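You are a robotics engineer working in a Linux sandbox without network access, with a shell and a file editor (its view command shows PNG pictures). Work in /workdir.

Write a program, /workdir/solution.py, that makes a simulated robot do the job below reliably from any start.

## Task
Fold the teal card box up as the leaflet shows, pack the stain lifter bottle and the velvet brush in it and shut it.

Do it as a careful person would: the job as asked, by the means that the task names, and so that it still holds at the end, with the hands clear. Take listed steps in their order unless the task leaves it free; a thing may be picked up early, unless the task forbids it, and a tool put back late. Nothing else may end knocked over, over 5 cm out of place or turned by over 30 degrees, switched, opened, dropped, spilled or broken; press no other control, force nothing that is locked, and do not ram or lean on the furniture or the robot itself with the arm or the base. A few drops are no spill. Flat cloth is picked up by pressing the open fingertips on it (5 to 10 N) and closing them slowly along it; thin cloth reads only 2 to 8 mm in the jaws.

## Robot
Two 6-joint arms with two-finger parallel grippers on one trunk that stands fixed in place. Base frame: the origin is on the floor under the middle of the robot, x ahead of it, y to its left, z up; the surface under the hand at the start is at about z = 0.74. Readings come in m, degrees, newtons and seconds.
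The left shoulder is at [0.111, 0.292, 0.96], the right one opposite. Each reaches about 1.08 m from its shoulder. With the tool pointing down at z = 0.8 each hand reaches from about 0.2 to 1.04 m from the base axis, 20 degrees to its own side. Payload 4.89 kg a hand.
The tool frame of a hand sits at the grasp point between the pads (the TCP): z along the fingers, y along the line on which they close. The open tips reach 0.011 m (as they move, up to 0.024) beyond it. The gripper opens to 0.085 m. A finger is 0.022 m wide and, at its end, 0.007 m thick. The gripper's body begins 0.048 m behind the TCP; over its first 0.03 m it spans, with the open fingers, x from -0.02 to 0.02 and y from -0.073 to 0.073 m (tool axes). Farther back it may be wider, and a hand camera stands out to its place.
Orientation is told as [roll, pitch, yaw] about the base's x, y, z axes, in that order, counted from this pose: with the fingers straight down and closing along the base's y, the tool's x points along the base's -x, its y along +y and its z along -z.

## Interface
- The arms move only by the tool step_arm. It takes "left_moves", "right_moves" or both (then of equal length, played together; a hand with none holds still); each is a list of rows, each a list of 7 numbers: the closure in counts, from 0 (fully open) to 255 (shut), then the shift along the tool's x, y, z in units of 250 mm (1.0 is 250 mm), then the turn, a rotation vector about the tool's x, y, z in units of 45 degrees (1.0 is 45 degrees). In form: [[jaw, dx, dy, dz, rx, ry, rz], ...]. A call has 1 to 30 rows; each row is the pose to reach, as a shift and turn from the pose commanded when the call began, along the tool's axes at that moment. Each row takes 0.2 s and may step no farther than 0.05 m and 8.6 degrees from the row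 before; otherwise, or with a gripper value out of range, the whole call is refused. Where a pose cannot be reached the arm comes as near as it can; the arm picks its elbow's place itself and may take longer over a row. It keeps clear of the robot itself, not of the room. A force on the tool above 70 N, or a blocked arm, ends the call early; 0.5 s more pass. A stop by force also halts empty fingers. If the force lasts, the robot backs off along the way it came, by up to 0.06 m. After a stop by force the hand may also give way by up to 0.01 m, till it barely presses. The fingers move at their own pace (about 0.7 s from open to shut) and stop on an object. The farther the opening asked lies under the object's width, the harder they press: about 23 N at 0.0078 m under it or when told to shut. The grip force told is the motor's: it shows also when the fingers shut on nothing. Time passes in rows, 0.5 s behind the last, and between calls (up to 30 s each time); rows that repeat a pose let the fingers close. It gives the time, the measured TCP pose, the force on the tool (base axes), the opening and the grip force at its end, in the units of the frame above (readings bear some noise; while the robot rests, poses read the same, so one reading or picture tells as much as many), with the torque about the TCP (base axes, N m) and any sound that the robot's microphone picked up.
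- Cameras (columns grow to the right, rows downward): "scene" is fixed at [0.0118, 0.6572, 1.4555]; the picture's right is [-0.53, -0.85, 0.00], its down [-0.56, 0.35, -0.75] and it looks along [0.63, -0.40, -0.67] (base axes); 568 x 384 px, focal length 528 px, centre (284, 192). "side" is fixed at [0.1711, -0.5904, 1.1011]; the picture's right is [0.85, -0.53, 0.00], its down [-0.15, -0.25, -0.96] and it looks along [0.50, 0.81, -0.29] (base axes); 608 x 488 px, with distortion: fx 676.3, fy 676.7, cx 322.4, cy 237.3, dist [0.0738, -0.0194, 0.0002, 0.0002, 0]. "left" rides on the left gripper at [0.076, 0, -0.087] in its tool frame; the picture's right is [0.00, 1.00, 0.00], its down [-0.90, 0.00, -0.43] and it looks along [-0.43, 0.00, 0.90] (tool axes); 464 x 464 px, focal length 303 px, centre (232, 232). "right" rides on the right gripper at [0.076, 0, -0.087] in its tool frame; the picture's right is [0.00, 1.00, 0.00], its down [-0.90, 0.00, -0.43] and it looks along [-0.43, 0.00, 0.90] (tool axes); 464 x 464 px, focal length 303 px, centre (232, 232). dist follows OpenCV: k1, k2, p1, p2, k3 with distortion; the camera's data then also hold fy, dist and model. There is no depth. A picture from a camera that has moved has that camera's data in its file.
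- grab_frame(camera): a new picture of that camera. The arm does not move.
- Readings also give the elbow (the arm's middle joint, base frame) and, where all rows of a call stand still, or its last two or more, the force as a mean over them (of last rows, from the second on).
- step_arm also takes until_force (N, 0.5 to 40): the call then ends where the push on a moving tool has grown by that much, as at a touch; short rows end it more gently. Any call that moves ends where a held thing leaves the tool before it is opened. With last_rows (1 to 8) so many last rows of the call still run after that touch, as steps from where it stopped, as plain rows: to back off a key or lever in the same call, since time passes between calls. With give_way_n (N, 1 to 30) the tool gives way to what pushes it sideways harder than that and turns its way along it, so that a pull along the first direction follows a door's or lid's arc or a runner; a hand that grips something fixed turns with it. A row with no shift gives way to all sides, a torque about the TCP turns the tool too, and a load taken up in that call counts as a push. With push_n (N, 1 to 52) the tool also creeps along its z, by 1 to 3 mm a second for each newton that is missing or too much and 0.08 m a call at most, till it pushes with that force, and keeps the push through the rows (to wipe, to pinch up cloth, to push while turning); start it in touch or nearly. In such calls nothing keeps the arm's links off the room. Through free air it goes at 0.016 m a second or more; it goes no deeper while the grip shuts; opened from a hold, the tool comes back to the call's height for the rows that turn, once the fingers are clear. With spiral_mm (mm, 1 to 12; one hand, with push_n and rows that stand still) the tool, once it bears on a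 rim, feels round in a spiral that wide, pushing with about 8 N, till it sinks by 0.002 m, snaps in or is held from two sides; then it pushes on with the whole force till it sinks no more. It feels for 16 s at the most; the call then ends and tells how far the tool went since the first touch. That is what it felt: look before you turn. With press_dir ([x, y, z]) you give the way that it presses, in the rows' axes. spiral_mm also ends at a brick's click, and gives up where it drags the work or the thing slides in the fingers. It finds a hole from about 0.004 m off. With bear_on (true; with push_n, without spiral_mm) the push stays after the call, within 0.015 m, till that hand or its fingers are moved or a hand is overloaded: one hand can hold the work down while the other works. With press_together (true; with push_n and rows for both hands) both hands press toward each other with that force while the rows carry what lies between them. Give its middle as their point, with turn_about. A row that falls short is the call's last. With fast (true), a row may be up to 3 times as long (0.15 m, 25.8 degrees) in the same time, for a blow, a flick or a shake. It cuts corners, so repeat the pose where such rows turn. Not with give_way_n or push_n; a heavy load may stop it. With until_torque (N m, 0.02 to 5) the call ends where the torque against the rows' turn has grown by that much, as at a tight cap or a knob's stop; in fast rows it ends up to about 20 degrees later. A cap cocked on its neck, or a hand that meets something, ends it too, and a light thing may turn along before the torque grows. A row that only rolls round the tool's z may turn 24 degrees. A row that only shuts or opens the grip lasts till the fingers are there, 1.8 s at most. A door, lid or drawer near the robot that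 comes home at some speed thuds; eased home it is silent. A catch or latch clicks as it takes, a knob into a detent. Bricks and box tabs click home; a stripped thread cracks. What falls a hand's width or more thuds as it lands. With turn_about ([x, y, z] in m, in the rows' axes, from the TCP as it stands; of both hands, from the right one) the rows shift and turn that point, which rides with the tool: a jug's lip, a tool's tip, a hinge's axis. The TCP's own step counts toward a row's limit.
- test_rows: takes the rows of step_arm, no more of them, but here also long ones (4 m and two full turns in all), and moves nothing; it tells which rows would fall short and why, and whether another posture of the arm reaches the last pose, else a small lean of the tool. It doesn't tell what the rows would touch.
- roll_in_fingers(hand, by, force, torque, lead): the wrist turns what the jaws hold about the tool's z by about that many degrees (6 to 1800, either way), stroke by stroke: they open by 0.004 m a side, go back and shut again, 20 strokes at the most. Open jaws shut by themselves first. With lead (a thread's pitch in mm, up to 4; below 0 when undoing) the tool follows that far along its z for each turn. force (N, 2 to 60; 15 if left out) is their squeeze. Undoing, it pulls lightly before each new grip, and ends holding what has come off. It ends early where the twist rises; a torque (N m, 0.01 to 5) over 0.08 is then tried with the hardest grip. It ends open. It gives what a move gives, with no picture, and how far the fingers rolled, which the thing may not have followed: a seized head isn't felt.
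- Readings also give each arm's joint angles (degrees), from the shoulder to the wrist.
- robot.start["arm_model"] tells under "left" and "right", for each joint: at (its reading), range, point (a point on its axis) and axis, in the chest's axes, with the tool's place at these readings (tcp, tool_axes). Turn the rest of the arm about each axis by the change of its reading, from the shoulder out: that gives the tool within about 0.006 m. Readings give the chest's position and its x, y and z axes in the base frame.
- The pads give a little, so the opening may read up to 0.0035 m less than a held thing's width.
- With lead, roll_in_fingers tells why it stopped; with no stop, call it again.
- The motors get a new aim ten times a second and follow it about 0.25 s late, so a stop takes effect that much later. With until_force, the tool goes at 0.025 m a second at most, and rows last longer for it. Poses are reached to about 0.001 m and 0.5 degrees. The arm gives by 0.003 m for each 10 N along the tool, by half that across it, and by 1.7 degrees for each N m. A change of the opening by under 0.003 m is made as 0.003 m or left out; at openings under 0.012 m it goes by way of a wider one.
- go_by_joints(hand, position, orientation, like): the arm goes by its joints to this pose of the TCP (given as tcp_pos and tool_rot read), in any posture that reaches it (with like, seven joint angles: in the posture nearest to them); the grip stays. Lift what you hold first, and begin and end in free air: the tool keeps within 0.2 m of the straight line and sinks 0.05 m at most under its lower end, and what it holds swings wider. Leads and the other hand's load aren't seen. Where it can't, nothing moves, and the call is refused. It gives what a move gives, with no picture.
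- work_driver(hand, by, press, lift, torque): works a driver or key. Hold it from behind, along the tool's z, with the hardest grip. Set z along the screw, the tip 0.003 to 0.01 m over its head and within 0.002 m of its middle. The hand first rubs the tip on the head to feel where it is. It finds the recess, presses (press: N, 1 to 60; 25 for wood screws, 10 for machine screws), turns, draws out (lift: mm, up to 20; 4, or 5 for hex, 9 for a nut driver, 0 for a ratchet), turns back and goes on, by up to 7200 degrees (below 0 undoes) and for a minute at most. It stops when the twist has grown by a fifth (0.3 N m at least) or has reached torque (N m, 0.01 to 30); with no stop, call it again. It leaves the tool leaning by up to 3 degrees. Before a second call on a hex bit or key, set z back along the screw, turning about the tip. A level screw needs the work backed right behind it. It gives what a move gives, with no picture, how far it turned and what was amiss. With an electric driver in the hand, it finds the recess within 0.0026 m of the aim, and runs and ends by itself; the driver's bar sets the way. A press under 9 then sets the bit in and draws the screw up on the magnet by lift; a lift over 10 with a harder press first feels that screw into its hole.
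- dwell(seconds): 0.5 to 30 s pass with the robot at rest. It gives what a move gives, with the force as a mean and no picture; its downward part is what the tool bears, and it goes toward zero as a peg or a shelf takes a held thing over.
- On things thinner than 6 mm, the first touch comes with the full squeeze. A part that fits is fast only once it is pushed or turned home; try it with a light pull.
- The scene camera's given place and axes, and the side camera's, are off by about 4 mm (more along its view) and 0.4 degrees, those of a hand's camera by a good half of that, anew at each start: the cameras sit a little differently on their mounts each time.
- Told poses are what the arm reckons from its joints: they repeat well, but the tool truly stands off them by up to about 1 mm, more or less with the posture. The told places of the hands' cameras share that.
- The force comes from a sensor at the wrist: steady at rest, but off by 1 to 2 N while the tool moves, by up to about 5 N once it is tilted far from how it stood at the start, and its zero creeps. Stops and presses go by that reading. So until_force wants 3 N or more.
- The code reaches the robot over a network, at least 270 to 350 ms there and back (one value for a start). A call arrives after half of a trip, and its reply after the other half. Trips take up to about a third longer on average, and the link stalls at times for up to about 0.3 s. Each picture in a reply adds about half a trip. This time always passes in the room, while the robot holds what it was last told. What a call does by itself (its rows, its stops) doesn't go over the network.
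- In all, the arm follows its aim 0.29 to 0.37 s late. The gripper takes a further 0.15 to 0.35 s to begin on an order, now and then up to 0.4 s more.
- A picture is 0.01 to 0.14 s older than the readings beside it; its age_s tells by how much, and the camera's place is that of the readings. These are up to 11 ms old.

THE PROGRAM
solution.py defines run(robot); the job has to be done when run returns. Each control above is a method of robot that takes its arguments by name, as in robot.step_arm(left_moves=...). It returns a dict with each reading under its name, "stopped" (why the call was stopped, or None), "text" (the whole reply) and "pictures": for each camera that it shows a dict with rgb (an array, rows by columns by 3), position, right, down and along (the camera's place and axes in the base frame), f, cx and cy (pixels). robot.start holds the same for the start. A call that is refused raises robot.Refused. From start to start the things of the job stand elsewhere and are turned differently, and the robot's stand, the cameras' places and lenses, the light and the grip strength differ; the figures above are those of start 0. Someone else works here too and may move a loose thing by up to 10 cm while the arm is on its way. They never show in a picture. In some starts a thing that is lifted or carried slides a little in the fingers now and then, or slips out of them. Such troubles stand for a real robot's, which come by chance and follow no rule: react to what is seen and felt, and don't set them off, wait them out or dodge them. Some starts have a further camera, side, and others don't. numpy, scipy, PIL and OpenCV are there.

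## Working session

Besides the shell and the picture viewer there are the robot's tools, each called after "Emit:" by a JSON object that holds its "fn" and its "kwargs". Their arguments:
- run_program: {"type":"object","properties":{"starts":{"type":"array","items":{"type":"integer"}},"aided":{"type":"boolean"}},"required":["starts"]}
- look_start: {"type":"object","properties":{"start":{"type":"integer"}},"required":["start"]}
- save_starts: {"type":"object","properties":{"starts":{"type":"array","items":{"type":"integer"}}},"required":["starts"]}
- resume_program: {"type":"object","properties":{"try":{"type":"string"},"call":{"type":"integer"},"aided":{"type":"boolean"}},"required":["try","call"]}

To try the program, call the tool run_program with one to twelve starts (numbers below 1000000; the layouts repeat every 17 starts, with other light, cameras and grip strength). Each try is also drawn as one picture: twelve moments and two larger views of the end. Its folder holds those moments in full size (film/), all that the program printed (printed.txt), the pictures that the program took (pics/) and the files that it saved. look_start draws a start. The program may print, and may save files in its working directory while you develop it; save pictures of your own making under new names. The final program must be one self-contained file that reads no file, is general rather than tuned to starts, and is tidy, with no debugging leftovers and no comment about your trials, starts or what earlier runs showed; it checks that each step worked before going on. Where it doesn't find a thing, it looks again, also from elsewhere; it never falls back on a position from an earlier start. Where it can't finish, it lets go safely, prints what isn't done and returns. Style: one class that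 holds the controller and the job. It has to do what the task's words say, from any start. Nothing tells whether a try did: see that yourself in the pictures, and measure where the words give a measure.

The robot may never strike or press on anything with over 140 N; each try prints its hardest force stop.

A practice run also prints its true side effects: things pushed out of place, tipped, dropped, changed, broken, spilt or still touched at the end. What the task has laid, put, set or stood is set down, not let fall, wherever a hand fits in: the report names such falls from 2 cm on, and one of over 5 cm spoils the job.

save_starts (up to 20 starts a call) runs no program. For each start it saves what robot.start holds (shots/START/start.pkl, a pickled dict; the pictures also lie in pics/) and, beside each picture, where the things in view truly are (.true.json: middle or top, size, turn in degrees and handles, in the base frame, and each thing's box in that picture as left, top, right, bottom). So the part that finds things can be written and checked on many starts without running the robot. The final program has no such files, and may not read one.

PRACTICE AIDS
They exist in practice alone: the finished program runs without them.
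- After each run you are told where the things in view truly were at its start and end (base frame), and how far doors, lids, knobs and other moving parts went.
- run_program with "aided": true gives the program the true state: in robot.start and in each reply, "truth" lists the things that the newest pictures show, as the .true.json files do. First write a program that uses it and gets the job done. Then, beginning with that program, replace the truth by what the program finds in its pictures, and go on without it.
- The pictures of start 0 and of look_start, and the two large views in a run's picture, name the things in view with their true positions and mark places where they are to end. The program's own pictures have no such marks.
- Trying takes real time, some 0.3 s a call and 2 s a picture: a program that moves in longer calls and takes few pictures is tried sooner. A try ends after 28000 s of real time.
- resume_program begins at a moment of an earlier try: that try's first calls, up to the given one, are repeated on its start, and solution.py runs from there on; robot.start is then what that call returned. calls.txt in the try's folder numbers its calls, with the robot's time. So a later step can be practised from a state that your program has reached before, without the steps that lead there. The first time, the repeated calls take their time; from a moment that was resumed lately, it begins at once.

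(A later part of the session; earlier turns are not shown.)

```bash
cd /workdir && cat src/3_vision.py src/4_room.py
```

```text
    # ------------------------------------------------------------------ pictures

    def photo(self, hand):
        """A picture from a hand's camera. Its label is 1 on teal card, -1 on the room and 0 on the robot."""
        picture = self.robot.grab_frame(camera=hand)["pictures"][hand]
        view = {"hand": hand, "place": 1000 * vec(*picture["position"]), "f": picture["f"],
                "axes": np.array([picture["right"], picture["down"], picture["along"]], float),
                "centre": vec(picture["cx"], picture["cy"]) - 0.5, "rgb": picture["rgb"].astype(np.float32)}
        clear = np.ones(view["rgb"].shape[:2], np.uint8)
        place, axes = self.measured(hand)
        half, end = self.gap(hand) / 2, tip(gap=max(self.gap(hand), 9.7))[2]
        finger = (12, half - 2, end), (12, half + 9, end), (14, half + 18, end - 40), (14, half - 2, end - 45)
        links = (10, half, end - 43), (10, half + 33, end - 43), (10, 74, -60), (18, half - 8, -62)
        palm = (16, 0, -48), (16, 40, -48), (30, 40, -70), (30, 0, -70)
        for part, side in product((finger, links, palm), (-1, 1)):
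            corners = vec(*[(x * wide, side * y, z) for x in (-1, 1) for wide, y, z in part])
            cv2.fillConvexPoly(clear, cv2.convexHull(np.int32(self.project(view, corners @ axes.T + place))), 0)
        red, green, _ = cv2.split(cv2.GaussianBlur(view["rgb"], (0, 0), 0.8))
        card, room = green > 1.3 * red + 6, (green < 1.05 * red) & (red > 75)
        view.update(clear=clear.astype(np.float32), teal=green - red, label=(card.astype(np.float32) - room) * clear)
        return view

    def camera(self, view, state=None):
        """Place and axes of a view's camera, with the errors of its mount and arm taken out."""
        hand = view["hand"]
        axes = Rotation.from_rotvec(self.error(hand, "tilt", state), degrees=True).as_matrix() @ view["axes"]
        return view["place"] + self.error(hand, "mount", state) @ view["axes"] + self.error(hand, "arm", state), axes

    def project(self, view, points, state=None):
        place, axes = self.camera(view, state)
        local = (points - place) @ axes.T
        return view["centre"] + view["f"] * local[..., :2] / np.maximum(local[..., 2:], 5)

    @staticmethod
    def sample(image, pixels):
        """An image's values at a two-dimensional array of pixels; 0 outside it."""
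        return cv2.remap(image, pixels.astype(np.float32), None, cv2.INTER_LINEAR)

    # ------------------------------------------------------------------ finding the box

    def placed(self, state):
        """For each panel, the matrix and shift that take its flat points to the base frame."""
        origin, basis = self.frame(state)
        rock, pivot = turn(X, -state["rocked"] * state["back wall"]), vec(0, 79.1, CARD / 2)
        out = {None: (basis @ rock, origin + basis @ (pivot - rock @ pivot))}
        for name, (parent, crease, way, _) in PANELS.items():
            axes, shift = out[parent]
            fold, pivot = turn((way[1], -way[0], 0), state.get(name, 0)), vec(*crease, CARD / 2)
            out[name] = axes @ fold, shift + axes @ (pivot - fold @ pivot)
        return out

    def faces(self, view, state):
        """For each panel, the corners (on the flat blank) and pixels of the face that the camera sees."""
        eye, placed, out = self.camera(view, state)[0], self.placed(state), {}
        for name, (*_, corners) in PANELS.items():
            axes, shift = placed[name]
            flat = np.c_[corners, np.full(len(corners), CARD * (axes[:, 2] @ (eye - shift) > CARD / 2))]
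            out[name] = flat, self.project(view, flat @ axes.T + shift, state)
        return out

    def silhouette(self, view, state):
        mask = np.zeros(view["label"].shape, np.float32)
        for _, pixels in self.faces(view, state).values():
            cv2.fillPoly(mask, [np.round(8 * pixels).astype(np.int32)], 1, shift=3)
        return mask

    def agreement(self, views, state):
        """Teal pixels less pixels of the room that the box would cover."""
        return sum(float((self.silhouette(view, state) * view["label"]).sum()) for view in views)

    def search(self, views, reach, swing):
        """Shift and turn the box, as it is folded, to where it covers the most teal."""
        placed, points = self.placed(self.state), []
        grid = np.mgrid[-135:140:18, -178:314:18].reshape(2, -1).T
        for name, (*_, corners) in PANELS.items():
            inside = [(*p, CARD) for p in grid.tolist() if cv2.pointPolygonTest(np.float32(corners), p, False) > 0]
            points += [placed[name][0] @ p + placed[name][1] for p in inside]
        for step, reach, swing in ((10, reach, swing), (3, 9, 4.5)):
            origin, best = self.frame()[0], (-np.inf,)
            shifts = np.mgrid[-reach:reach + 1:step, -reach:reach + 1:step, 0:1].reshape(3, -1).T
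            for angle in np.arange(-swing, swing + 1, step / 2):
                turned = (points - origin) @ turn(Z, angle).T + origin
                score = sum(self.sample(view["label"], self.project(view, turned + shifts[:, None])).sum(1)
                            for view in views)
                if score.max() > best[0]:
                    best = score.max(), shifts[score.argmax()], angle, turned
            _, shift, angle, turned = best
            points = turned + shift
            self.state.update(x=origin[0] + shift[0], y=origin[1] + shift[1], yaw=self.state["yaw"] + angle)

    def scan(self, views, options):
        """Adopt the set of crease angles that agrees best with the pictures, leaning to the expected one."""
        self.state.update(max(options, key=lambda angles: self.agreement(views, {**self.state, **angles})
                              - 6 * sum(abs(angle - self.state[name]) for name, angle in angles.items())))

    def edges(self, view, band):
        """Match points of the box's outline with teal edges at most band pixels away.

        Gives for each match its panel's number, its place on the flat blank, the outward normal in the
        picture and the edge's pixel; and the number of outline points that lay in clear view.
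        """
        owners, points, normals = [], [], []
        for number, (flat, corners) in enumerate(self.faces(view, self.state).values()):
            sense = np.sign(cv2.contourArea(np.float32(corners), True))
            for a, b, along in zip(flat, np.roll(flat, -1, 0), np.roll(corners, -1, 0) - corners):
                count = int(min(np.linalg.norm(b - a) / 3, np.linalg.norm(along) / 5))
                owners += [number] * count
                points += list(np.linspace(a, b, count + 2)[1:-1])
                normals += [sense * vec(along[1], -along[0]) / (np.linalg.norm(along) + 1e-9)] * count
        owners, points, normals = np.array(owners), np.array(points), np.array(normals)
        pixels = self.project(view, self.on_box(owners, points, self.state))
        offsets = np.arange(-band - 3, band + 3.1, 0.5)
        lines = pixels[:, None] + offsets[:, None] * normals[:, None]
        covered, kind = self.sample(self.silhouette(view, self.state), lines), self.sample(view["label"], lines)
        usable = ((covered[:, (offsets > 2) & (offsets < 6)].max(1) < 0.5) & (covered[:, offsets == -3][:, 0] > 0.5)
                  & (self.sample(view["clear"], lines)[:, abs(offsets) < 5].min(1) > 0.9))
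        teal = self.sample(view["teal"], lines)
        drop = (teal[:, 5:-7] - teal[:, 7:-5]) * (kind[:, :-12] > 0.5) * (kind[:, 12:] < -0.5)
        inner = offsets[6:-6]
        peak = np.argmax(drop * (1 - 0.3 * abs(inner) / band), 1)
        height = drop[np.arange(len(drop)), peak]
        weight = np.maximum(drop - 0.5 * height[:, None], 0) * (abs(inner - inner[peak][:, None]) < 2.1)
        found = usable & (height > 3.5)
        targets = pixels[found] + ((weight @ inner)[found] / weight.sum(1)[found])[:, None] * normals[found]
        telling = (abs(kind[:, abs(offsets) == 4]) > 0.5).all(1)
        return owners[found], points[found], normals[found], targets, int((found | usable & telling).sum())

    def on_box(self, owners, points, state):
        """Points of the flat blank, each with its panel's number, in the base frame."""
        axes, shifts = map(np.array, zip(*map(self.placed(state).get, PANELS)))
        return np.einsum("nij,nj->ni", axes[owners], points) + shifts[owners]

    def fit(self, views, spread, bands=(14, 9, 5, 3, 3)):
        """Fit the entries of the state named in spread (each with its likely error) to the teal edges.

        Returns for each view how many points of the outline lie on an edge, and how many are in clear view.
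        """
        keys, scale = list(spread), vec(*spread.values())
        prior = values = vec(*[self.state.get(key, 0) for key in keys])

        def misses(matches, trial):
            state = {**self.state, **dict(zip(keys, trial))}
            return np.concatenate([((self.project(view, self.on_box(owners, points, state), state) - targets) * normals).sum(1)
                                   for view, (owners, points, normals, targets, _) in zip(views, matches)])

        for band in bands:
            matches = [self.edges(view, band) for view in views]
            miss, step = misses(matches, values), np.zeros(len(keys))
            slope = np.stack([(misses(matches, values + 0.01 * unit) - miss) / 0.01 for unit in np.eye(len(keys))], 1)
            for _ in range(6):
                weight = 0.3 / (1 + ((miss + slope @ step) / (band / 2.5)) ** 2) ** 2
                step = -np.linalg.solve(slope.T @ (weight[:, None] * slope) + np.diag(scale ** -2.0),
                                        slope.T @ (weight * miss) + (values - prior) / scale ** 2)
            values = values + step
            self.state.update(zip(keys, values))
        close = np.split(abs(miss + slope @ step) < 2.5, np.cumsum([len(match[0]) for match in matches]))
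        return np.array([(hits.sum(), match[4]) for hits, match in zip(close, matches)])

    def locate(self, *doubtful, hands=HANDS, options=({},)):
        """Bring the box's place and angles up to date from new pictures, and return those.

        The doubtful creases may be at any angle; options are sets of angles of which one holds.
        """
        views, before = [self.photo(hand) for hand in hands], dict(self.state)
        ways = [before["rocked"], 1 - before["rocked"]] if before["back wall"] > 5 else [before["rocked"]]
        for (reach, swing), rocked in product(((0, 0), (20, 5), (130, 40)), ways):
            self.state = {**before, "rocked": rocked}
            if reach:
                self.search(views, reach, swing)
            self.scan(views, options)
            for name in doubtful:
                self.scan(views, [{name: angle} for angle in (self.state[name], *range(0, 131, 5))])
            spread = {name: 10 if name in doubtful else 4 for name in PANELS if name in doubtful or self.state[name] != 0}
            hits, seen = self.fit(views, {"x": 6, "y": 6, "yaw": 2, **spread}).sum(0)
            if hits > max(0.7 * seen, 30):
                return views
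        self.state = before
        raise RuntimeError("the box doesn't look as expected")

    # ------------------------------------------------------------------ the table and the things on it

    def footprint(self, corners, state=None):
        """An outline in the box frame as x and y in the base frame."""
        origin, basis = self.frame(state)
        return origin[:2] + np.array(corners, float) @ basis[:2, :2].T

    @staticmethod
    def cells(*outlines, grow=0):
        """The cells of ROOM that lie within grow of any of the outlines."""
        inside = np.zeros(ROOM.shape[:2], np.uint8)
        for outline in outlines:
            cv2.fillPoly(inside, [np.round((outline - ROOM[0, 0]) / CELL)[:, ::-1].astype(np.int32)], 1)
        return CELL * distance_transform_edt(inside == 0) <= grow

    def from_above(self, view, height):
        """A view on a level plane over ROOM: its colours, their yellowness against the table's, a weight."""
        points = np.dstack([ROOM, np.full(ROOM.shape[:2], self.state["z"] + height)])
        pixels, sight = self.project(view, points), points - view["place"]
        seen = self.sample(cv2.erode(view["clear"], np.ones((7, 7)), borderValue=0), pixels) > 0.99
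        colours = self.sample(view["rgb"], pixels) + 5
        yellow = 1 - colours[..., 2] / colours[..., 1] - self.tint.get(view["hand"], 0)
        return colours, yellow, seen * (300 * abs(sight[..., 2]) / (sight ** 2).sum(-1)) ** 3

    def map_table(self, views):
        """Learn the table's tint in each camera, its front and right edges, and the cells that are free."""
        blank = self.cells(*[self.footprint(panel[3]) for panel in PANELS.values()], grow=6)
        rim = ~blank & self.cells(self.footprint(both_sides((139, -180), (139, 314))), grow=60)
        self.tint, above = {}, []
        for view in views:
            colours, yellow, weight = self.from_above(view, 0)
            red, green, _ = cv2.split(colours)
            warm = (green < 1.05 * red) & (green > 0.62 * red) & (red > 80)
            above.append((view["hand"], yellow, warm, weight * np.where(green > 240, 0.02, 1)))
        for hand in HANDS:
            self.tint[hand] = np.median(np.concatenate(
                [yellow[rim & warm & (weight > 0.05)] for seer, yellow, warm, weight in above if seer == hand]))
        votes = sum(weight * np.where(warm & (yellow > self.tint[hand] - 0.13), 2, -1)
                    for hand, yellow, warm, weight in above)
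        bare = binary_opening((cv2.GaussianBlur(votes, (0, 0), 1.5) > 0) | blank, iterations=3)
        parts = label(bare)[0]
        self.bare = parts == np.bincount(parts[blank & bare]).argmax()
        wood = self.bare & ~blank
        self.edge = vec(np.median(ROOM[wood.argmax(0), 0, 0][wood.any(0)]), np.median(ROOM[0, wood.argmax(1), 1][wood.any(1)]))
        self.bare &= (ROOM > self.edge).all(-1)

    def spot(self, name, views, allowed, lift=0):
        """The best match for an item's outline among the allowed cells: its middle, its heading and a score."""
        length, width, height, tints = ITEMS[name]
        slopes, tint, total = 0, 0, 1e-3
        for view in views:
            colours, yellow, weight = self.from_above(view, height + lift)
            level = -yellow / 0.03 if name == "bottle" else np.log(colours.sum(-1)) / 0.025
            slopes = slopes + weight * np.array(np.gradient(cv2.GaussianBlur(level, (0, 0), 1.2)))
            tint, total = tint + weight * yellow, total + weight
        slopes, tint = np.float32(slopes / total), tint / total
        allowed = allowed & (cv2.blur(np.float32((tint > tints[0]) & (tint < tints[1])), (13, 13)) > 0.7)

        def match(heading):
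            along, across = vec(cos(heading), sin(heading)), vec(-sin(heading), cos(heading))
            sides = []
            for normal, depth, way, span in ((along, length, across, width - 22), (across, width, along, length - 26)):
                rise = np.tanh(np.tensordot(np.float32(normal), slopes, 1))
                for side in (-1, 1):
                    points = side * normal * depth / 2 + np.linspace(-span, span, span // 7 + 1)[:, None] / 2 * way
                    sides.append(-side * np.mean([np.roll(rise, p, (0, 1)) for p in np.int32(np.round(-points / CELL))], 0))
            return (np.mean(sides, 0) + np.min(sides, 0)) / 2 * allowed

        rough = max(range(0, 180, 6), key=lambda angle: match(angle).max())
        angles = rough + np.arange(-9, 9.1, 1.5)
        scores = np.array([match(angle) for angle in angles])
        near = np.linalg.norm(ROOM - ROOM[np.unravel_index(scores.argmax(), scores.shape)[1:]], axis=-1) < 12
        weights = np.maximum(scores[:, near] - 0.8 * scores.max(), 1e-9)
        middle, heading = np.average(ROOM[near], 0, weights.sum(0)), np.average(angles, weights=weights.sum(1))
        if name == "bottle":
            along = vec(cos(heading), sin(heading))
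            ahead, behind = (tint[np.linalg.norm(ROOM - middle - side * 58 * along, axis=-1) < 9].mean() for side in (1, -1))
            middle = middle + 10 * along * (1 if ahead > behind else -1)
        return middle, heading, scores.max()
```

```bash
cd /workdir && cat src/5_prepare.py; cat dev/b.py; cat dev/x2.py; cat dev/ed.py; ls dev
```

```text
    def find(self, name, views, near=None):
        """Note where an item lies on the table, if the views show it (within 140 mm of near, if given)."""
        allowed = distance_transform_edt(distance_transform_edt(~self.bare) < 25) > 22
        if near is not None:
            allowed = allowed & (np.linalg.norm(ROOM - near, axis=-1) < 140)
        middle, heading, score = self.spot(name, views, allowed)
        self.items.pop(name, None)
        if score > 0.7:
            self.items[name] = middle, heading
        return name in self.items

    def look_over(self, shift=(0, 0)):
        """Pictures from high over the table, with the fingers open and shut so that they hide different parts."""
        for hand in HANDS:
            self.withdraw(hand, 250)
        views = []
        for opening in (OPEN, 0):
            self.opening = dict.fromkeys(HANDS, opening)
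            self.play({hand: [(vec(550 + shift[0], y + shift[1], TABLE + 320), tool())]
                       for hand, y in zip(HANDS, (580, 20))}, wait=0.6, free=True)
            views += [self.photo(hand) for hand in HANDS]
        return views

    def look_for(self, name):
        for shift in ((0, 0), (60, -110), (30, 110), (-70, 0)):
            if self.find(name, self.look_over(shift)):
                return
        raise RuntimeError(f"the {name} isn't to be seen")

    # ------------------------------------------------------------------ getting ready

    def survey(self):
        """Find the blank, calibrate both cameras on it, feel the table's height and map what lies about."""
        for shift in ((0, 0), (0, -150), (0, 150)):
            views = self.look_over(shift)
            plane = np.dstack([ROOM, np.full(ROOM.shape[:2], TABLE)])
            parts = label(sum(self.sample(view["label"], self.project(view, plane)) for view in views) > 0.5)[0]
            largest = parts == np.argmax(np.r_[0, np.bincount(parts.ravel())[1:]])
            if parts.any() and largest.sum() * CELL ** 2 > 50000:
                break
        else:
            raise RuntimeError("the blank isn't to be seen")
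        middle = ROOM[largest].mean(0)
        self.state = {**FLAT, "x": middle[0], "y": middle[1]}
        self.search(views, 110, 180)
        self.mirror = 1 if cos(self.state["yaw"]) > 0 else -1
        self.aft, self.fore = HANDS[::self.mirror]
        for yaw in (-90, 90):
            self.play({hand: [(vec(min(middle[0], 620), middle[1] + side * 175, TABLE + 200), tool(yaw))]
                       for hand, side in zip(HANDS, (1, -1))}, free=True)
            views += [self.photo(hand) for hand in HANDS]
        spread = {"x": 10, "y": 10, "yaw": 5}
        for hand in HANDS:
            spread.update({(hand, kind, i): size for kind, size in (("mount", 3), ("tilt", 0.25)) for i in range(3)})
            spread.update({(hand, "arm", i): 1 for i in range(2)})
        rough = dict(self.state)
        if any(hits < 0.75 * seen - 10 for hits, seen in self.fit(views, {**spread, "z": 15})):
            raise RuntimeError("the pictures of the blank don't agree")
        heights = {hand: self.feel_table(hand) for hand in HANDS}
        self.state = {**rough, "z": np.mean(list(heights.values()))}
        self.state.update({(hand, "arm", 2): self.state["z"] - height for hand, height in heights.items()})
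        self.fit(views, spread)
        self.map_table(views)
        for name in ITEMS:
            if not self.find(name, views):
                self.look_for(name)

    def own_end(self, hand):
        """Where along the flat blank a hand presses on it: on the last panel at its own end."""
        return 290 if hand == self.aft else -157

    def feel_table(self, hand):
        """The table's height as this arm tells it."""
        y = self.own_end(hand)
        self.hover(hand, (0, y, 18), tool())
        if not self.go(hand, [(0, y, -12)], tool(), pace=2.5, until_force=4):
            raise RuntimeError("the table isn't where it was seen")
        self.go(hand, [self.where(hand) - 2.5 * Z], tool(), wait=0.4)
        height = self.state["z"] + self.where(hand)[2] - 2.3
        self.go(hand, [(0, y, 150)], tool(), free=True)
        return height

    def outline(self, middle, heading, length=118, width=44):
        """Corners of a rectangle on the table."""
        return middle + np.array(both_sides((length / 2, -width / 2), (length / 2, width / 2))) @ turn(Z, heading)[:2, :2].T

    def clearance(self, taken):
        """A function that gives the distance of base points from the cells taken, below 0 among them."""
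        field = CELL * (distance_transform_edt(~taken) - distance_transform_edt(taken))
        return lambda points: map_coordinates(field, np.moveaxis((points - ROOM[0, 0]) / CELL, -1, 0), order=1, mode="nearest")

    def standing(self):
        """The cells of things that must stay where they are."""
        loose = self.cells(*[self.outline(*place) for place in self.items.values()], grow=14)
        return binary_opening(~self.bare & ~loose & (ROOM > self.edge + 12).all(-1), iterations=6)

    def plan(self):
        """The nearest place for the blank that leaves both arms reach and room; it stays if that is nearly as good."""
        now = vec(self.state["x"], self.state["y"], (self.state["yaw"] + 90) % 180 - 90)
        options = np.vstack([now, np.mgrid[540:721:6, -240:241:10, -15:16:3].reshape(3, -1).T + (0, now[1], 0)])
        along = self.mirror * np.stack([-sin(options[:, 2]), cos(options[:, 2])], 1)
        out = np.stack([cos(options[:, 2]), sin(options[:, 2])], 1)

        def spots(points):
            points = np.array(points, float)
            return options[:, None, :2] + points[:, :1] * out[:, None] + points[:, 1:2] * along[:, None]

        def excess(hand, x, y, z, lean=0):
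            tips = np.c_[spots([(x, y)])[:, 0], np.full(len(options), self.state["z"] + z)]
            return np.maximum(self.stretch(hand, tips, np.c_[-sin(lean) * along, np.full(len(options), -cos(lean))]) - SPAN, 0)

        rim = np.concatenate([np.linspace(a, b, 4) for a, b in zip(ZONE, np.roll(ZONE, 1, 0))])
        room = self.clearance(self.standing())(spots(rim)).min(1)
        footing = (spots(FOOTHOLDS) - self.edge).min((1, 2))
        cost = 0.03 * np.linalg.norm(options[:, :2] - now[:2], axis=1) + 0.1 * abs(options[:, 2] - now[2])
        cost[1:] += 2.5
        cost += 0.2 * abs(options[:, 2]) + 3 * np.maximum(abs(options[:, 2]) - 15, 0)
        cost += sum(0.3 * np.maximum(22 - margin, 0) + 4 * np.maximum(6 - margin, 0) for margin in (room, footing))
        cost += 3 * (excess(self.fore, 157, -10, 85) + excess(self.fore, 0, 165, 85, -25) + excess(self.aft, 0, 50, 85, 30)
                     + excess(self.aft, 0, 2, 200, 30) + excess(self.aft, -87, 160, 130, 10)
                     + np.minimum(excess(self.fore, 145, 200, 85), excess(self.aft, 136, 118, 85)))
        for place in self.items.values():
            margin = self.clearance(self.cells(self.outline(*place)))(spots(rim)).min(1)
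            offset = place[0] - options[:, :2]
            within = (abs((offset * out).sum(1)) < 140) & (abs((offset * along).sum(1) - 65) < 250)
            cost += np.where(within | (margin < 8), 22, 0.2 * np.maximum(20 - margin, 0))
        x, y, yaw = options[cost.argmin()]
        return {**self.state, "x": x, "y": y, "yaw": self.state["yaw"] + yaw - now[2]}

    def between(self, goal, share):
        return {**self.state, **{key: self.state[key] + share * (goal[key] - self.state[key]) for key in ("x", "y", "yaw")}}

    def make_room(self):
        """Put aside what lies in the way and drag the blank to its working place with a finger of each hand."""
        def move(heights, state=None, **options):
            self.play({hand: self.poses(hand, [(0, self.own_end(hand), z) for z in heights], tool(), state=state)
                       for hand in HANDS}, **options)

        self.look_with_both()
        for _ in range(10):
            goal = self.plan()
            blank = [self.footprint(panel[3], self.between(goal, share))
                     for panel in PANELS.values() for share in np.linspace(0, 1, 6)]
            needed = self.cells(self.footprint(ZONE, goal), *blank)
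            for name, place in list(self.items.items()):
                if (needed & self.cells(self.outline(*place), grow=2)).any():
                    self.put_aside(name, needed)
                    self.look_with_both()
            distance = np.linalg.norm(self.footprint(ZONE, goal) - self.footprint(ZONE), axis=1).max()
            if distance < 3:
                return
            move([85, 14], free=True)
            move([-2], pace=5)
            aim = self.between(goal, min(1.25 * distance + 3, 150) / distance)
            for share in np.linspace(0, 1, 4)[1:]:
                move([-2], self.between(aim, share), pace=9)
            move([170], aim, free=True)
            self.state = self.between(aim, 0.65)
            self.locate()
        raise RuntimeError("the blank doesn't come to its place")

    def put_aside(self, name, needed):
        """Lay an item on the nearest free part of the table."""
        middle, heading = self.items[name]
        hand = self.carrier(middle)
        others = self.cells(*[self.outline(*place) for other, place in self.items.items() if other != name])
        room, apart = self.clearance(self.standing() | others), self.clearance(needed)
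        options = ROOM[::5, ::5].reshape(-1, 2)
        tips = np.c_[options, np.full(len(options), self.state["z"] + 130)]
        base = 0.03 * np.linalg.norm(options - middle, axis=1) + np.maximum(self.stretch(hand, tips, -Z) - SPAN + 20, 0)
        best = (np.inf,)
        for way in range(0, 180, 15):
            ends = self.outline((0, 0), way)
            body = options[:, None] + np.concatenate([ends, (ends + np.roll(ends, 1, 0)) / 2])
            fingers = options[:, None] + self.outline((0, 0), way, 30, 110)
            cost = base + 0.02 * abs((way - heading + 90) % 180 - 90)
            for margin, wanted in ((room(body).min(1), 25), (room(fingers).min(1), 20), (apart(body).min(1), 20),
                                   ((body - self.edge).min((1, 2)) + 10, 25)):
                cost = cost + 0.3 * np.maximum(wanted - margin, 0) + 3 * np.maximum(6 - margin, 0)
            best = min(best, (cost.min(), cost.argmin(), way))
        self.carry(name, hand, options[best[1]], best[2], 0, [45])
        self.items[name] = options[best[1]], best[2]

    # ------------------------------------------------------------------ carrying the items

    def carrier(self, *places):
        """The hand that reaches these places best without going far onto the other's side."""
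        tips = np.c_[places, np.full(len(places), self.state["z"] + 100)]
        across = {"left": 120 - tips[:, 1].min(), "right": tips[:, 1].max() - 400}
        return min(HANDS, key=lambda hand: self.stretch(hand, tips, -Z).max() + max(across[hand], 0))

    def stand_by(self, hand):
        """Take a hand out of the other's way."""
        self.withdraw(hand, 205)
        self.play({hand: [(vec(470, 680 if hand == "left" else -250, TABLE + 300), tool())]}, free=True)

    def grips(self, hand, middle, heading, target, way, height):
        """Tool axes for taking an item and for laying it down; a lean along the item adds reach."""
        best = (np.inf,)
        for lean in (0, -15, 15, -30, 30):
            for flip_taken, flip_laid in np.ndindex(2, 2):
                taken = tool(heading + 180 * flip_taken) @ turn(Y, lean)
                laid = tool(way + 180 * flip_laid) @ turn(Y, lean)
                cost = 0.5 * abs(lean) + 20 * max(-taken[0, 2], 0)
                for place, axes, z in ((middle, taken, max(height, 130)), (target, laid, height)):
                    yaw = abs(self.split(axes)[3])
                    cost += 0.05 * yaw + 3 * max(yaw - 108, 0)
                    cost += 3 * max(self.stretch(hand, vec(*place, self.state["z"] + z), axes[:, 2]) - SPAN, 0)
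                if cost < best[0]:
                    best = cost, taken, laid, tip(gap=40) + 11 * abs(np.tan(np.radians(lean))) * Z
        return best[1:]

    def carry(self, name, hand, target, way, floor, heights):
        """Take an item and lay it at target, heading way, on a floor of that height.

        heights are those of the fingertips at evenly spaced points of the way.
        """
        width, table = ITEMS[name][1], self.state["z"]
        self.stand_by(HANDS[hand == "left"])
        for _ in range(8):
            if name not in self.items:
                self.look_for(name)
            middle, heading = self.items[name]
            taken, laid, point = self.grips(hand, middle, heading, target, way, max(heights))

            def over(place, z, axes=taken):
                return self.pose(hand, vec(*place, table + z), axes, point)

            self.opening[hand] = width + 28
            self.withdraw(hand, max(*heights, 130))
            self.play({hand: [over(middle, max(*heights, 130)), over(middle, 130)]}, free=True)
            if not self.find(name, [self.photo(hand)], middle):
                continue
            swing = (self.items[name][1] - heading + 90) % 180 - 90
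            if np.linalg.norm(self.items[name][0] - middle) > 15 or abs(swing) > 10:
                continue
            middle, taken = self.items[name][0], turn(Z, swing) @ taken
            self.play({hand: [over(middle, 34, taken)]}, pace=25, free=True)
            if self.play({hand: [over(middle, 4, taken)]}, until_force=6):
                continue
            self.grip(hand, 0)
            if abs(self.gap(hand) - width) < 5:
                break
            self.grip(hand, width + 28)
        else:
            raise RuntimeError(f"the {name} can't be taken")
        self.held = hand
        del self.items[name]
        shares = np.linspace(0, 1, max(len(heights), 2))
        blend = self.rows((vec(0, 0, 0), taken), [(vec(len(shares) * 20, 0, 0), laid)], 1)
        track = [over(middle + share * (target - middle), z, blend[int(share * (len(blend) - 1))][1])
                 for share, z in zip(shares, np.resize(heights, len(shares)))]
        self.play({hand: [over(middle, 20, taken)]}, pace=8)
        self.play({hand: track}, pace=25, free=True)
        if abs(self.gap(hand) - width) > 5:
            raise RuntimeError(f"the {name} slipped out of the fingers")
        self.play({hand: [over(target, floor + 3, laid)]}, until_force=6)
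        if self.where(hand, point)[2] > floor + 16:
            raise RuntimeError(f"the {name} doesn't go down")
        self.grip(hand, width + 9)
        self.held = None
        self.play({hand: [over(target, floor + 35, laid), over(target, 130, laid)]}, pace=20, free=True)
#!/usr/bin/env python3
# b.py final | b.py [last=N] [strict=1] [from=RUN:STEP] [x=extra.py]
import sys,glob,pickle
src=lambda pat:''.join(open(f).read() for f in sorted(glob.glob('/workdir/src/'+pat)))
if sys.argv[1:]==['final']: open('/workdir/solution.py','w').write(src('[0-9]_*.py')); sys.exit()
o=dict(a.split('=') for a in sys.argv[1:]); res=None
if 'from' in o:
    r,k=o['from'].split(':'); d=glob.glob(f'/workdir/runs/{r}*')[0]; t,res=pickle.load(open(d+'/marks.pkl','rb'))[int(k)]
    print(d,t,[l.strip() for l in open(d+'/calls.txt') if abs(float(l.split()[1])-t)<0.11])
s=src('[0-8]_*.py')+open('/workdir/dev/devtail.py').read()+f"RES={res!r}\nLAST={o.get('last',99)}\nSTRICT={o.get('strict',0)}\n"
if 'x' in o: s+=open('/workdir/dev/'+o['x']).read()
compile(s,'s','exec'); open('/workdir/solution.py','w').write(s)
class E(Dev):
    def run(s):
        hand, axes, lead = s.fore, tool(90,-25), tip(-11)
        s.look(hand)
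        def note(): log('     F',s.where(hand,lead),s.frame()[1].T@s.force(hand),s.offset(s.true_state()), s.truth().get('back wall',{}).get('pivot'))
        s.go(hand, [(0, -160, 130), (0, -160, 85), (0, -149, 52)], axes, lead, free=True)
        s.go(hand, [(0, -128, 52), (0, -117, 56), (0, -105, 61), (0, -89, 66), (0, -74, 67)], axes, lead, pace=8)
        s.go(hand, [(0, -70, 62), (0, -68, 56), (0, -68, 49)],axes,lead,pace=2)
        ax=tool(-90,35); b=s.aft
        s.go(b,[(0,50,30)],tool(0,35),tip(0,7),pace=10)
        s.go(b,[(0,30,105),(0,-48,105)],ax,lead,free=True)
        for p in [(-46,80),(-43,65),(-41,52),(-42,40),(-48,28),(-55,19),(-58,15),(-58,4)]:
            s.go(b,[(0,*p)],ax,lead,pace=4); note()
            if np.linalg.norm(s.force(b))>45: return
        s.go(hand,[(0,-72,62),(0,-92,58),(0,-88,28),(0,-80,28)],axes,lead,pace=8); note()
        for p in [(-58,17.5),(-66,17.5),(-74,17.5),(-82,17.5),(-90,17.5)]:
            s.go(b,[(0,*p)],ax,lead,pace=4); note()
        s.go(b,[(0,-50,20),(0,0,90)],ax,lead,pace=15); note()
        s.go(hand,[(0,-90,28),(0,-90,70)],axes,lead,pace=10)
        s.go(hand,[(0,-74,56)],tool(90),free=True)
        s.go(hand,[(0,-74,36)],tool(90),pace=1.5,wait=1)
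        s.go(hand,[(0,-74,90)],tool(90),pace=10)
CLASS=E
def sub(p,*pairs):
    p='/workdir/src/'+p; s=open(p).read()
    for a,b in pairs:
        assert s.count(a)>=1,(p,a); s=s.replace(a,b)
    open(p,'w').write(s)
def between(p,a,b,new):
    p='/workdir/src/'+p; s=open(p).read(); i=s.index(a); j=s.index(b,i+1) if b else len(s); open(p,'w').write(s[:i]+new+s[j:])
L
a.png
b.png
b.py
devtail.py
e1.py
e10.py
e11.py
e12.py
e13.py
e14.py
e15.py
e16.py
e17.py
e18.py
e19.py
e2.py
e20.py
e21.py
e22.py
e23.py
e3.py
e4.py
e5.py
e6.py
e7.py
e8.py
e9.py
ed.py
geom.py
gm.py
lib.py
lk.py
m_left.png
m_right.png
m_scene.png
m_side.png
mk.py
mo.py
mont.py
off.py
ortho.py
plan_view.py
re_.py
s1.py
t1.py
t2.py
t3.py
t4.py
t5.py
t6.py
x1.py
x2.py
```

```bash
cd /workdir && cat dev/devtail.py; cat dev/lk.py; ls runs | tail -20; cat runs/051*/log.txt | cut -c1-200 | tail -60
```

```text
import pickle,base64,zlib,time,traceback
np.set_printoptions(precision=1,suppress=True,linewidth=220)
_log=open('log.txt','w')
def log(*a): print(*a,file=_log); _log.flush()
TRUE={'front wall':'front wall','wall top':'wall top','inner wall':'inner wall','back wall':'back wall','lid':'lid','flap':'lid flap'}
PIV={'back wall':(0,79.1),'front wall':(0,-79.1),'left side':(-91.4,0),'right side':(91.4,0)}
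def short(n): return {'lid':'ld','flap':'fl'}.get(n) or ''.join(w[0] for w in n.split()).replace('fw','fW' if 'wing' in n else 'fw')
class Dev(BoxPacker):
    def __init__(s,robot):
        super().__init__(robot); s.n=0; s.first=0; s.prev={}
        if RES:
            d=pickle.loads(zlib.decompress(base64.b64decode(RES))); s.__dict__.update(d); s.state.setdefault('rocked',0)
        s.marks={}; s.saved=[]
    def truth(s): return {t['name'].replace('teal card box ',''):t for t in s.reply.get('truth',[])}
    def true_state(s):
        T=s.truth(); out={}
        A=[(p,T[n]['pivot'][:2]) for n,p in PIV.items() if n in T]
        if 'front wall' in T and T['front wall']['pivot'][2]>.76: A=[(p,T[n]['pivot'][:2]) for n,p in (('back wall',(0,79.1)),('lid',(0,127)),('lid flap',(0,275.1))) if n in T]; out['rocked']=1
        elif 'front wall' in T: out['rocked']=0
        if len(A)>=2:
            a=np.array([p for p,_ in A]); b=1000*np.array([q for _,q in A]); u=a-a.mean(0); v=b-b.mean(0)
            yaw=np.degrees(np.arctan2((u[:,0]*v[:,1]-u[:,1]*v[:,0]).sum(),(u*v).sum())); o=b.mean(0)-turn(Z,yaw)[:2,:2]@a.mean(0)
            out.update(x=o[0],y=o[1],yaw=yaw)
        for n in PANELS:
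            t=TRUE.get(n)
            if n.split()[0] in SIDES: t=('right ' if SIDES[n.split()[0]]*s.mirror>0 else 'left ')+n.split(' ',1)[1].replace('wing','lid wing')
            if t in T: out[n]=T[t]['now']
        return out
    def offset(s,t):
        if 'x' not in t: return '-'
        return np.r_[s.frame()[1][:2,:2].T@vec(s.state['x']-t['x'],s.state['y']-t['y']),(s.state['yaw']-t['yaw']+180)%360-180]
    def play(s,tracks,*a,**k):
        try: return super().play(tracks,*a,**k)
        finally:
            t=s.true_state(); ch=' '.join(f'{short(n)}={t[n]:.0f}' for n in PANELS if n in t and abs(t[n]-s.prev.get(n,0))>1)
            s.prev.update({n:t[n] for n in PANELS if n in t and abs(t[n]-s.prev.get(n,0))>1})
            for n,q in s.truth().items():
                if n in('velvet brush','stain lifter bottle'):
                    c=1000*np.array(q['centre'])
                    if np.linalg.norm(c-s.prev.get(n,0))>4: ch+=f' {n[-6:]}@{c} y{q["yaw"]} t{q["tilt"]}'; s.prev[n]=c
            log(f"  {s.reply['time_s']:6.1f}",*[f"{'F' if h==s.fore else 'B'} {s.where(h)} f{s.frame()[1].T@s.force(h)}"+(f' g{s.gap(h):.0f}' if s.gap(h)>1 else '') for h in tracks],ch,s.reply.get('heard') or '',(s.reply['stopped'] or '')[:70])
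    def fit(s,*a,**k):
        s.q=super().fit(*a,**k); return s.q
    def photo(s,h):
        v=super().photo(h); s.n+=1; return v
    def locate(s,*d,**k):
        before=dict(s.state); t0=time.process_time(); V=[]; ph=s.photo
        s.photo=lambda h:(V.append(ph(h)),V[-1])[1]
        try: return super().locate(*d,**k)
        finally:
            del s.photo
            t=s.true_state(); s.saved.append(dict(kw=k,t=s.reply['time_s'],before=before,after=dict(s.state),true=t,doubt=d,mirror=s.mirror,views=[{**v,'rgb':v['rgb'].astype('u1'),'clear':v['clear'].astype('u1'),'teal':v['teal'].astype('f2'),'label':v['label'].astype('i1')} for v in V]))
            log(f"L{len(s.saved)-1} err",s.offset(t),s.q.tolist(),' '.join(f"{short(n)}={s.state[n]:.0f}"+(f"({t[n]:.0f})" if n in t else '') for n in PANELS if n in d or (n in t and abs(t[n]-s.state[n])>6) or (not t and abs(before[n]-s.state[n])>6)),'R'*s.state['rocked']+'r'*t.get('rocked',0),f'{time.process_time()-t0:.1f}s')
    def spot(s,name,*a,**k):
        r=super().spot(name,*a,**k); q=[t for n,t in s.truth().items() if n.endswith(name)]
        log('spot',name,r[0],round(r[1],1),round(float(r[2]),2),*([r[0]-1000*vec(*q[0]['centre'][:2]),round((r[1]-q[0]['yaw']+90)%180-90,1)] if q else [])); return r
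    def map_table(s,views):
        super().map_table(views); log('calib',s.q.tolist(),'z',round(s.state['z'],1),[s.error(h,k).round(1).tolist() for h in HANDS for k in('arm','mount')],s.offset(s.true_state()),'edge',s.edge)
        pickle.dump(([{**v,'rgb':v['rgb'].astype('u1')} for v in views],dict(s.state),s.mirror,s.truth()),open('survey.pkl','wb'))
    def plan(s):
        g=super().plan(); log('plan',vec(s.state['x'],s.state['y'],s.state['yaw']),vec(g['x'],g['y'],g['yaw'])); return g
    def steps_of_job(s):
        def wrap(i,w,f):
            def g():
                keep={k:v for k,v in s.__dict__.items() if k not in('robot','reply','marks','saved')}; keep['first']=i
                s.marks.setdefault(i,(s.reply['time_s'],base64.b64encode(zlib.compress(pickle.dumps(keep))).decode())); pickle.dump(s.marks,open('marks.pkl','wb'))
                log('==',i,w,s.reply['time_s'])
                try: f()
                except RuntimeError as e:
                    log('!!',e)
                    if STRICT: raise SystemError(e)
                    raise
            return g
        return [(w,wrap(i,w,f)) for i,(w,f) in enumerate(super().steps_of_job()) if s.first<=i<=LAST]
def run(robot):
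    d=CLASS(robot)
    try: d.run()
    except Exception as e: log("" if isinstance(e,SystemError) else traceback.format_exc()[-700:]); print('EXC',e)
    finally: pickle.dump(d.saved,open('looks.pkl','wb'))
CLASS=Dev
# lk.py RUN i j k ... [true=1] : overlays of saved looks
import sys; sys.path.insert(0,'/workdir/dev')
from off import *
def load(run):
    d=sorted(glob.glob(f'/workdir/runs/{run}*'))[0]; L=pickle.load(open(d+'/looks.pkl','rb'))
    for l in L:
        for v in l['views']:
            for k in('rgb','clear','teal','label'): v[k]=v[k].astype('f4')
    return L
def overlay(c,v,band=3,sc=1.0):
    im=v['rgb'][:,:,::-1].astype('u1').copy(); im[v['clear']==0]//=2; im[v['clear']==0,2]+=60
    im=cv2.resize(im,None,fx=sc,fy=sc,interpolation=cv2.INTER_CUBIC)
    for n,(f,p) in c.faces(v,c.state).items(): cv2.polylines(im,[np.round(((p+.5)*sc-.5)*8).astype('i4')],True,(255,0,255),1,cv2.LINE_AA,3)
    for p in c.edges(v,band)[3]: cv2.circle(im,tuple(np.round((p+.5)*sc-.5).astype(int)),1,(0,0,255),-1)
    return im
if __name__=='__main__':
    L=load(sys.argv[1]); o=dict(a.split('=') for a in sys.argv[2:] if '=' in a); ims=[]
    for i in [int(a) for a in sys.argv[2:] if '=' not in a]:
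        l=L[i]; c=J(); c.mirror=l['mirror']; c.state={**l['after'],**(l['true'] if 'true' in o else {})}
        for v in l['views']:
            im=overlay(c,v,sc=float(o.get('sc',1))) if 'raw' not in o else cv2.resize(v['rgb'][:,:,::-1].astype('u1'),None,fx=float(o.get('sc',1)),fy=float(o.get('sc',1)),interpolation=cv2.INTER_CUBIC)
            cv2.putText(im,f"L{i} {v['hand']}",(5,18),0,.6,(0,0,255),2); ims.append(im)
    tile(ims,int(o.get('cols',4)))
040_start5
040_start8
041_start4
042_start4
043_start4
044_start0
044_start1
044_start13
044_start15
044_start2
044_start3
044_start5
044_start8
045_start8
046_start0
047_start0
048_start0
049_start0
050_start0
051_start0
   281.0 F [  0.1 -51.8 205.2] f[ 0.2 -0.9 -0.1]   
L0 err [-0.5  2.2 -0.2] [[141, 147]]   0.2s
   284.1 F [   0.3 -158.9   47.8] f[1.4 1.8 0.1]   
   287.6 F [  0.7 -84.9  62.5] f[ 0.8 -2.6 -0.5] fw=90 wt=5 iw=26  
   291.1 F [  0.8 -77.   57. ] f[-2.2 -2.4 24. ] wt=17 iw=46 nfe=106 ffe=102  
   293.3 B [-0.1 44.4 33.5] f[ 0.7 -0.2 -0.7] fw=92 wt=19 iw=44 nfe=108 ffe=104  
   298.1 B [ -0.3 -39.3  98.2] f[ 0.8  0.1 -0.3] wt=22 iw=41 ffe=103  
   300.5 B [  0.4 -35.6  74.2] f[1.9 1.6 2.2] wt=24 nfe=103 ffe=100  
     F [  1.4 -66.4  61.6] [-4.4 -0.1 26. ] [-0.8  2.2 -0.3] [0.615, 0.228, 0.741]
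   302.3 B [  0.  -32.4  58.5] f[-0.2  2.2  1.6] fw=88 wt=49 iw=38 nfe=91 ffe=92  
     F [  1.5 -66.8  59.9] [-3.3 -0.2 23.4] [-1.   2.2 -0.4] [0.615, 0.228, 0.742]
   304.3 B [  0.8 -30.8  46.2] f[2.3 0.7 1.9] wt=64 iw=36 nfe=93 ffe=94  
     F [  2.1 -66.3  58. ] [-0.2  1.3 18.3] [-1.3  2.1 -0.3] [0.616, 0.228, 0.741]
   306.1 B [  1.1 -31.7  34.3] f[1.3 0.3 2.8] wt=70 iw=44 fs=87 ffe=93  
     F [  2.2 -66.1  57.7] [ 0.1  1.6 17.8] [-1.3  2.1 -0.3] [0.616, 0.228, 0.741]
   308.0 B [  0.4 -37.8  22.3] f[0.7 2.2 1.9] wt=83 iw=47 ns=88 nfe=90 fs=88 ffe=90  
     F [  2.1 -67.1  57.6] [ 0.  -0.4 17.2] [-1.3  2.1 -0.3] [0.616, 0.228, 0.741]
   309.6 B [  0.6 -44.5  13.5] f[1.3 2.  3.6] wt=87 iw=58  
     F [  2.2 -66.7  57.7] [ 0.3  0.7 17.3] [-1.3  2.1 -0.3] [0.616, 0.228, 0.741]
   311.1 B [  0.7 -47.2   9.8] f[1.  2.1 2.4] iw=65  
     F [  2.1 -66.4  57.6] [ 0.4  1.  17.3] [-1.3  2.1 -0.3] [0.616, 0.228, 0.742]
   312.7 B [  0.7 -47.4   8.3] f[-4.3  0.3 27.3] wt=90  
     F [  2.1 -66.3  57.5] [ 1.7  2.2 15.8] [-1.3  2.6 -0.3] [0.616, 0.227, 0.741]
   316.0 F [  1.  -92.1  23.1] f[ 1.1 -6.1  1.8] fw=91 iw=63 nfe=92 ffe=92  
     F [  1.  -82.2  27.7] [ 1.1 -6.1  1.8] [-1.3  2.6 -0.3] [0.616, 0.227, 0.741]
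   317.9 B [  0.5 -47.2  10.3] f[1.  2.7 0. ] fw=88 wt=92 nfe=90 ffe=90  
     F [  1.4 -80.9  27.4] [ 1.3 -2.9  0.9] [-0.9 -0.1 -0.6] [0.615, 0.23, 0.741]
   319.4 B [  0.9 -53.3  10.6] f[-0.6  9.   0.2] iw=68  
     F [  1.7 -82.5  27.3] [ 2.4 -6.6  1.9] [-1.   1.9 -0.6] [0.615, 0.228, 0.741]
   321.1 B [  1.4 -58.6  11.4] f[-0.4 17.2  2.4] wt=85 iw=79  
     F [  2.2 -84.8  27.3] [  2.  -13.6   1.5] [-1.4  4.4 -0.9] [0.615, 0.226, 0.741]
   322.5 B [  1.2 -66.4  12.8] f[-0.5 16.8  4.3] fw=90 wt=70 iw=106  
     F [  1.9 -85.   27. ] [  2.4 -14.    0.2] [-1.2  5.2 -0.8] [0.615, 0.225, 0.741]
   324.1 B [  1.7 -71.3  12.2] f[-0.2 26.   4.5] wt=73  
     F [  2.5 -87.6  27. ] [  2.4 -22.3   2. ] [-1.4  7.9 -1.3] [0.614, 0.222, 0.741]
   327.8 B [ 0.8  8.9 83. ] f[ 1.  -0.3 -0.4] wt=76 iw=103  
     F [  1.3 -79.7  27. ] [ 1.6  1.2 -0.7] [-0.1 -1.  -1.1] [0.614, 0.231, 0.741]
   331.3 F [ -0.2 -99.9  65.2] f[ 1.7  1.3 -0.3]   
   333.3 F [  0.1 -73.5  56.9] f[ 0.2 -0.4  0.6]   
   338.1 F [  0.1 -72.4  49.7] f[-7.4 -2.  30.1] wt=89 iw=90 nfe=91 ffe=91 click, click 
   340.3 F [ -0.2 -74.4  89. ] f[0.4 0.1 0.4]   
```

```bash
cd /workdir && cat dev/off.py; grep -n "fold the lid" -A75 runs/044_start3/log.txt | cut -c1-130 | grep -v "\]   $" | head -60; ls runs/044_start2/pics | tail -12; grep -v "^  " runs/044_start2/log.txt | tail -32 | cut -c1-150
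```

```text
# offline harness: builds class J from src parts
import sys,pickle,glob,time
sys.path.insert(0,'/workdir/dev')
from ortho import pose as truepose
src=open('/workdir/src/0_head.py').read()+'\n\nclass J:\n'+''.join(open(f).read() for f in sorted(glob.glob('/workdir/src/[2-8]_*.py')))
exec(compile(src,'src','exec'),globals())
np.set_printoptions(precision=2,suppress=True,linewidth=200)
class Fake:
    def grab_frame(s,camera): return {'pictures':{camera:s.pic}}
def mkview(c,h,pic,meas,gap):
    c.robot=Fake(); c.robot.pic=pic; c.measured=lambda h:meas; c.gap=lambda h:gap
    return c.photo(h)
def overlay(c,v,band=3,sc=2):
    im=v['rgb'][:,:,::-1].astype('u1').copy(); im[v['clear']==0]//=2; im[v['clear']==0,2]+=60
    im=cv2.resize(im,None,fx=sc,fy=sc,interpolation=cv2.INTER_CUBIC)
    for n,(f,p) in c.faces(v,c.state).items(): cv2.polylines(im,[np.round(((p+.5)*sc-.5)*8).astype('i4')],True,(255,0,255),1,cv2.LINE_AA,3)
    for p in c.edges(v,band)[2]: cv2.circle(im,tuple(np.round((p+.5)*sc-.5).astype(int)),1,(0,0,255),-1)
    return im
def tile(ims,cols,out='/workdir/dev/a.png'):
    ims=list(ims)
    while len(ims)%cols: ims.append(ims[0]*0)
    cv2.imwrite(out,np.vstack([np.hstack(ims[k:k+cols]) for k in range(0,len(ims),cols)]))
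165:== 8 fold the lid's wings and flap 425.2
166-   427.6 B [ -0.9 108.2  84.4] f[-0.4 -0.2 -0.2] ld=-0  
169-L27 err [1.4 0.  0.1] [[172, 174], [126, 128]]  Rr 0.2s
174-L28 err [1.2 0.4 0.1] [[149, 149]] nbe=96(90) nw=1(0) Rr 0.2s
177-   456.4 F [-123.9  200.8   23.2] f[-24.   -5.4   9.8] bw=37 nw=36  
178-   457.8 F [-143.4  201.9   21.8] f[ 0.7 -0.  -0.2] nw=13  
180-L29 err [ 1.8 -0.2 -0.2] [[153, 156]] nbe=96(90) nw=30(13) Rr 0.2s
183-   476.6 F [-68.9 201.9  11.2] f[-1.8  0.2  2.5] nw=163  
184-   479.9 F [-128.4  202.1   64.2] f[ 0.4 -0.  -0.5] nw=95  
186-L30 err [1.5 0.3 0.1] [[146, 148]] nbe=96(90) nw=96(95) Rr 0.2s
188-L31 err [1.5 0.2 0.1] [[145, 147]] nbe=96(90) fW=1(0) Rr 0.3s
191-   495.6 F [122.7 200.1  26.9] f[16.2 -2.2  6.7] bw=36 fW=42  
192-   497.0 F [143.3 201.9  21.7] f[-0.2  0.1 -0.3] fW=17  
194-L32 err [ 2.3  0.4 -0. ] [[149, 152]] nbe=96(90) fW=15(17) Rr 0.2s
197-   515.5 F [ 69.6 201.9  14. ] f[ 0.7 -0.6  3.7] fW=157  
198-   518.0 F [128.9 201.7  65.7] f[ 0.1  0.1 -0.9] fW=91  
200-L33 err [2.  0.1 0. ] [[141, 142]] nbe=96(90) fW=91(91) Rr 0.2s
204-L34 err - [[166, 167], [109, 114]] nbe=96(90) Rr 0.3s
209-L35 err [ 1.3 -0.3  0. ] [[107, 110]] fl=1(0) nbe=96(90) Rr 0.2s
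212-   550.3 B [  1.3 312.5  27.7] f[-5.3 22.2 13.7] fl=44  
213-   551.7 B [  0.6 331.   21.5] f[-0.5  0.3 -0.1] fl=19  
215-L36 err [1.  1.2 0.2] [[106, 108]] fl=20(19) nbe=96(90) Rr 0.2s
218-   564.1 B [  0.3 271.3  27.5] f[-0.2  3.8  1.8] fl=120  
219-   566.5 B [  0.3 316.6  64.4] f[-0.2  0.6 -0.6] fl=65  
221-L37 err [ 2.4  0.5 -0.2] [[99, 100]] fl=67(65) nbe=96(89) Rr 0.2s
222-== 9 set the tray back on its floor 568.6
226-L38 err - [[167, 170], [101, 105]] bw=36 nbe=96(89) Rr 0.4s
227-   586.4 B [-86.2 224.   85.2] f[-0.7  0.6 -0.3] g30   
228-   588.2 B [-85.7 225.6  15.8] f[-1.1  0.1 -0.8] g30   
229-   590.8 B [-85.7 225.8  15.7] f[-0.9 -0.5 -0.9] g3 nw=90  
230-   595.6 B [-87.  189.7 100.5] f[-0.1  0.7 -0.1] g3   
231-   598.3 B [-87.2 189.6 100.5] f[-0.4  1.  -0.4] g30   
232-   600.3 B [-86.9 188.4 185.1] f[-0.6  0.7 -0.5] g30   
235-L39 err [ 1.4  1.1 -0.1] [[141, 141], [129, 132]] bw=37 nbe=96(89)  0.5s
236-== 10 pack the bottle 608.3
239-L40 err [ 1.5  0.7 -0.2] [[143, 144], [130, 133]] nbe=97(89)  0.3s
333_right.json
333_right.png
337_left.json
337_left.png
340_left.json
340_left.png
341_right.json
341_right.png
343_left.json
343_left.png
344_right.json
344_right.png
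L22 err [-0.9  2.8 -0. ] [[148, 150]] nbe=-19(-18) R 0.2s
L23 err [-1.   2.7 -0. ] [[145, 145]] nbe=94(91) R 0.3s
L24 err [-0.9  2.6 -0. ] [[145, 145]] fbe=-11(-10) R 0.1s
L25 err [-1.   2.2  0.1] [[145, 145]] fbe=92(91) R 0.2s
== 7 raise the back wall 441.6
L26 err [-0.4  2.   0.1] [[182, 182], [135, 135]]  R 0.3s
L27 err [-0.7  1.9  0.1] [[199, 199]] bw=0(0) R 0.2s
L28 err [-2.2  1.9  0.9] [[187, 207]] bw=36(35) Rr 0.2s
== 8 fold the lid's wings and flap 486.1
L29 err [-1.   2.1  0.2] [[183, 203], [120, 126]]  Rr 0.3s
L30 err [-1.6  2.8  0.2] [[148, 149]] nw=1(0) Rr 0.3s
L31 err [-1.1  2.7  0.2] [[148, 149]] nw=26(14) Rr 0.2s
L32 err [-1.2  2.9  0.1] [[143, 145]] nbe=96(90) nw=94(94) Rr 0.2s
L33 err [-1.5  3.2  0.1] [[144, 147]] nbe=96(90) fW=2(0) Rr 0.2s
L34 err [-1.2  2.3  0.2] [[142, 145]] nbe=96(89) fW=13(18) Rr 0.2s
L35 err [-1.5  3.2  0.3] [[138, 141]] nbe=96(89) fW=93(93) Rr 0.2s
L36 err - [[182, 200], [109, 114]] nbe=96(89) Rr 0.3s
L37 err [-0.7  1.8  0.2] [[106, 108]] fl=2(0) nbe=96(89) Rr 0.2s
L38 err [-0.1  3.   0.1] [[108, 110]] fl=19(17) nbe=96(89) Rr 0.2s
L39 err [-0.2  1.5  0.2] [[102, 104]] fl=67(64) nbe=96(89) Rr 0.2s
== 9 set the tray back on its floor 633.1
L40 err - [[185, 204], [102, 107]] bw=36 nbe=95(89) Rr 0.4s
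L41 err [-0.6  2.8 -0.1] [[198, 199], [124, 129]] wt=95(89) bw=36  0.4s
== 10 pack the bottle 673.9
L42 err [-0.7  3.  -0. ] [[204, 206], [126, 129]] wt=96(89) nbe=96(89)  0.3s
spot bottle [652.9 704.1] 136.2 0.98 [-0.1 -2.9] 0.2
== 11 pack the brush 711.7
L43 err [-0.4  3.5  0. ] [[203, 203], [126, 129]] wt=97(89) nbe=96(89)  0.3s
spot brush [494.2  76.7] 25.7 0.52 [-55.8  57.7] 70.7
spot brush [550.  18.] 134.6 0.96 [ 0. -1.] -0.4
!! left hand out of reach, approached as far as the arm can: row 13 (row 13: the arm would meet the other arm; short by 0.041 m and 3.0 degrees)
```

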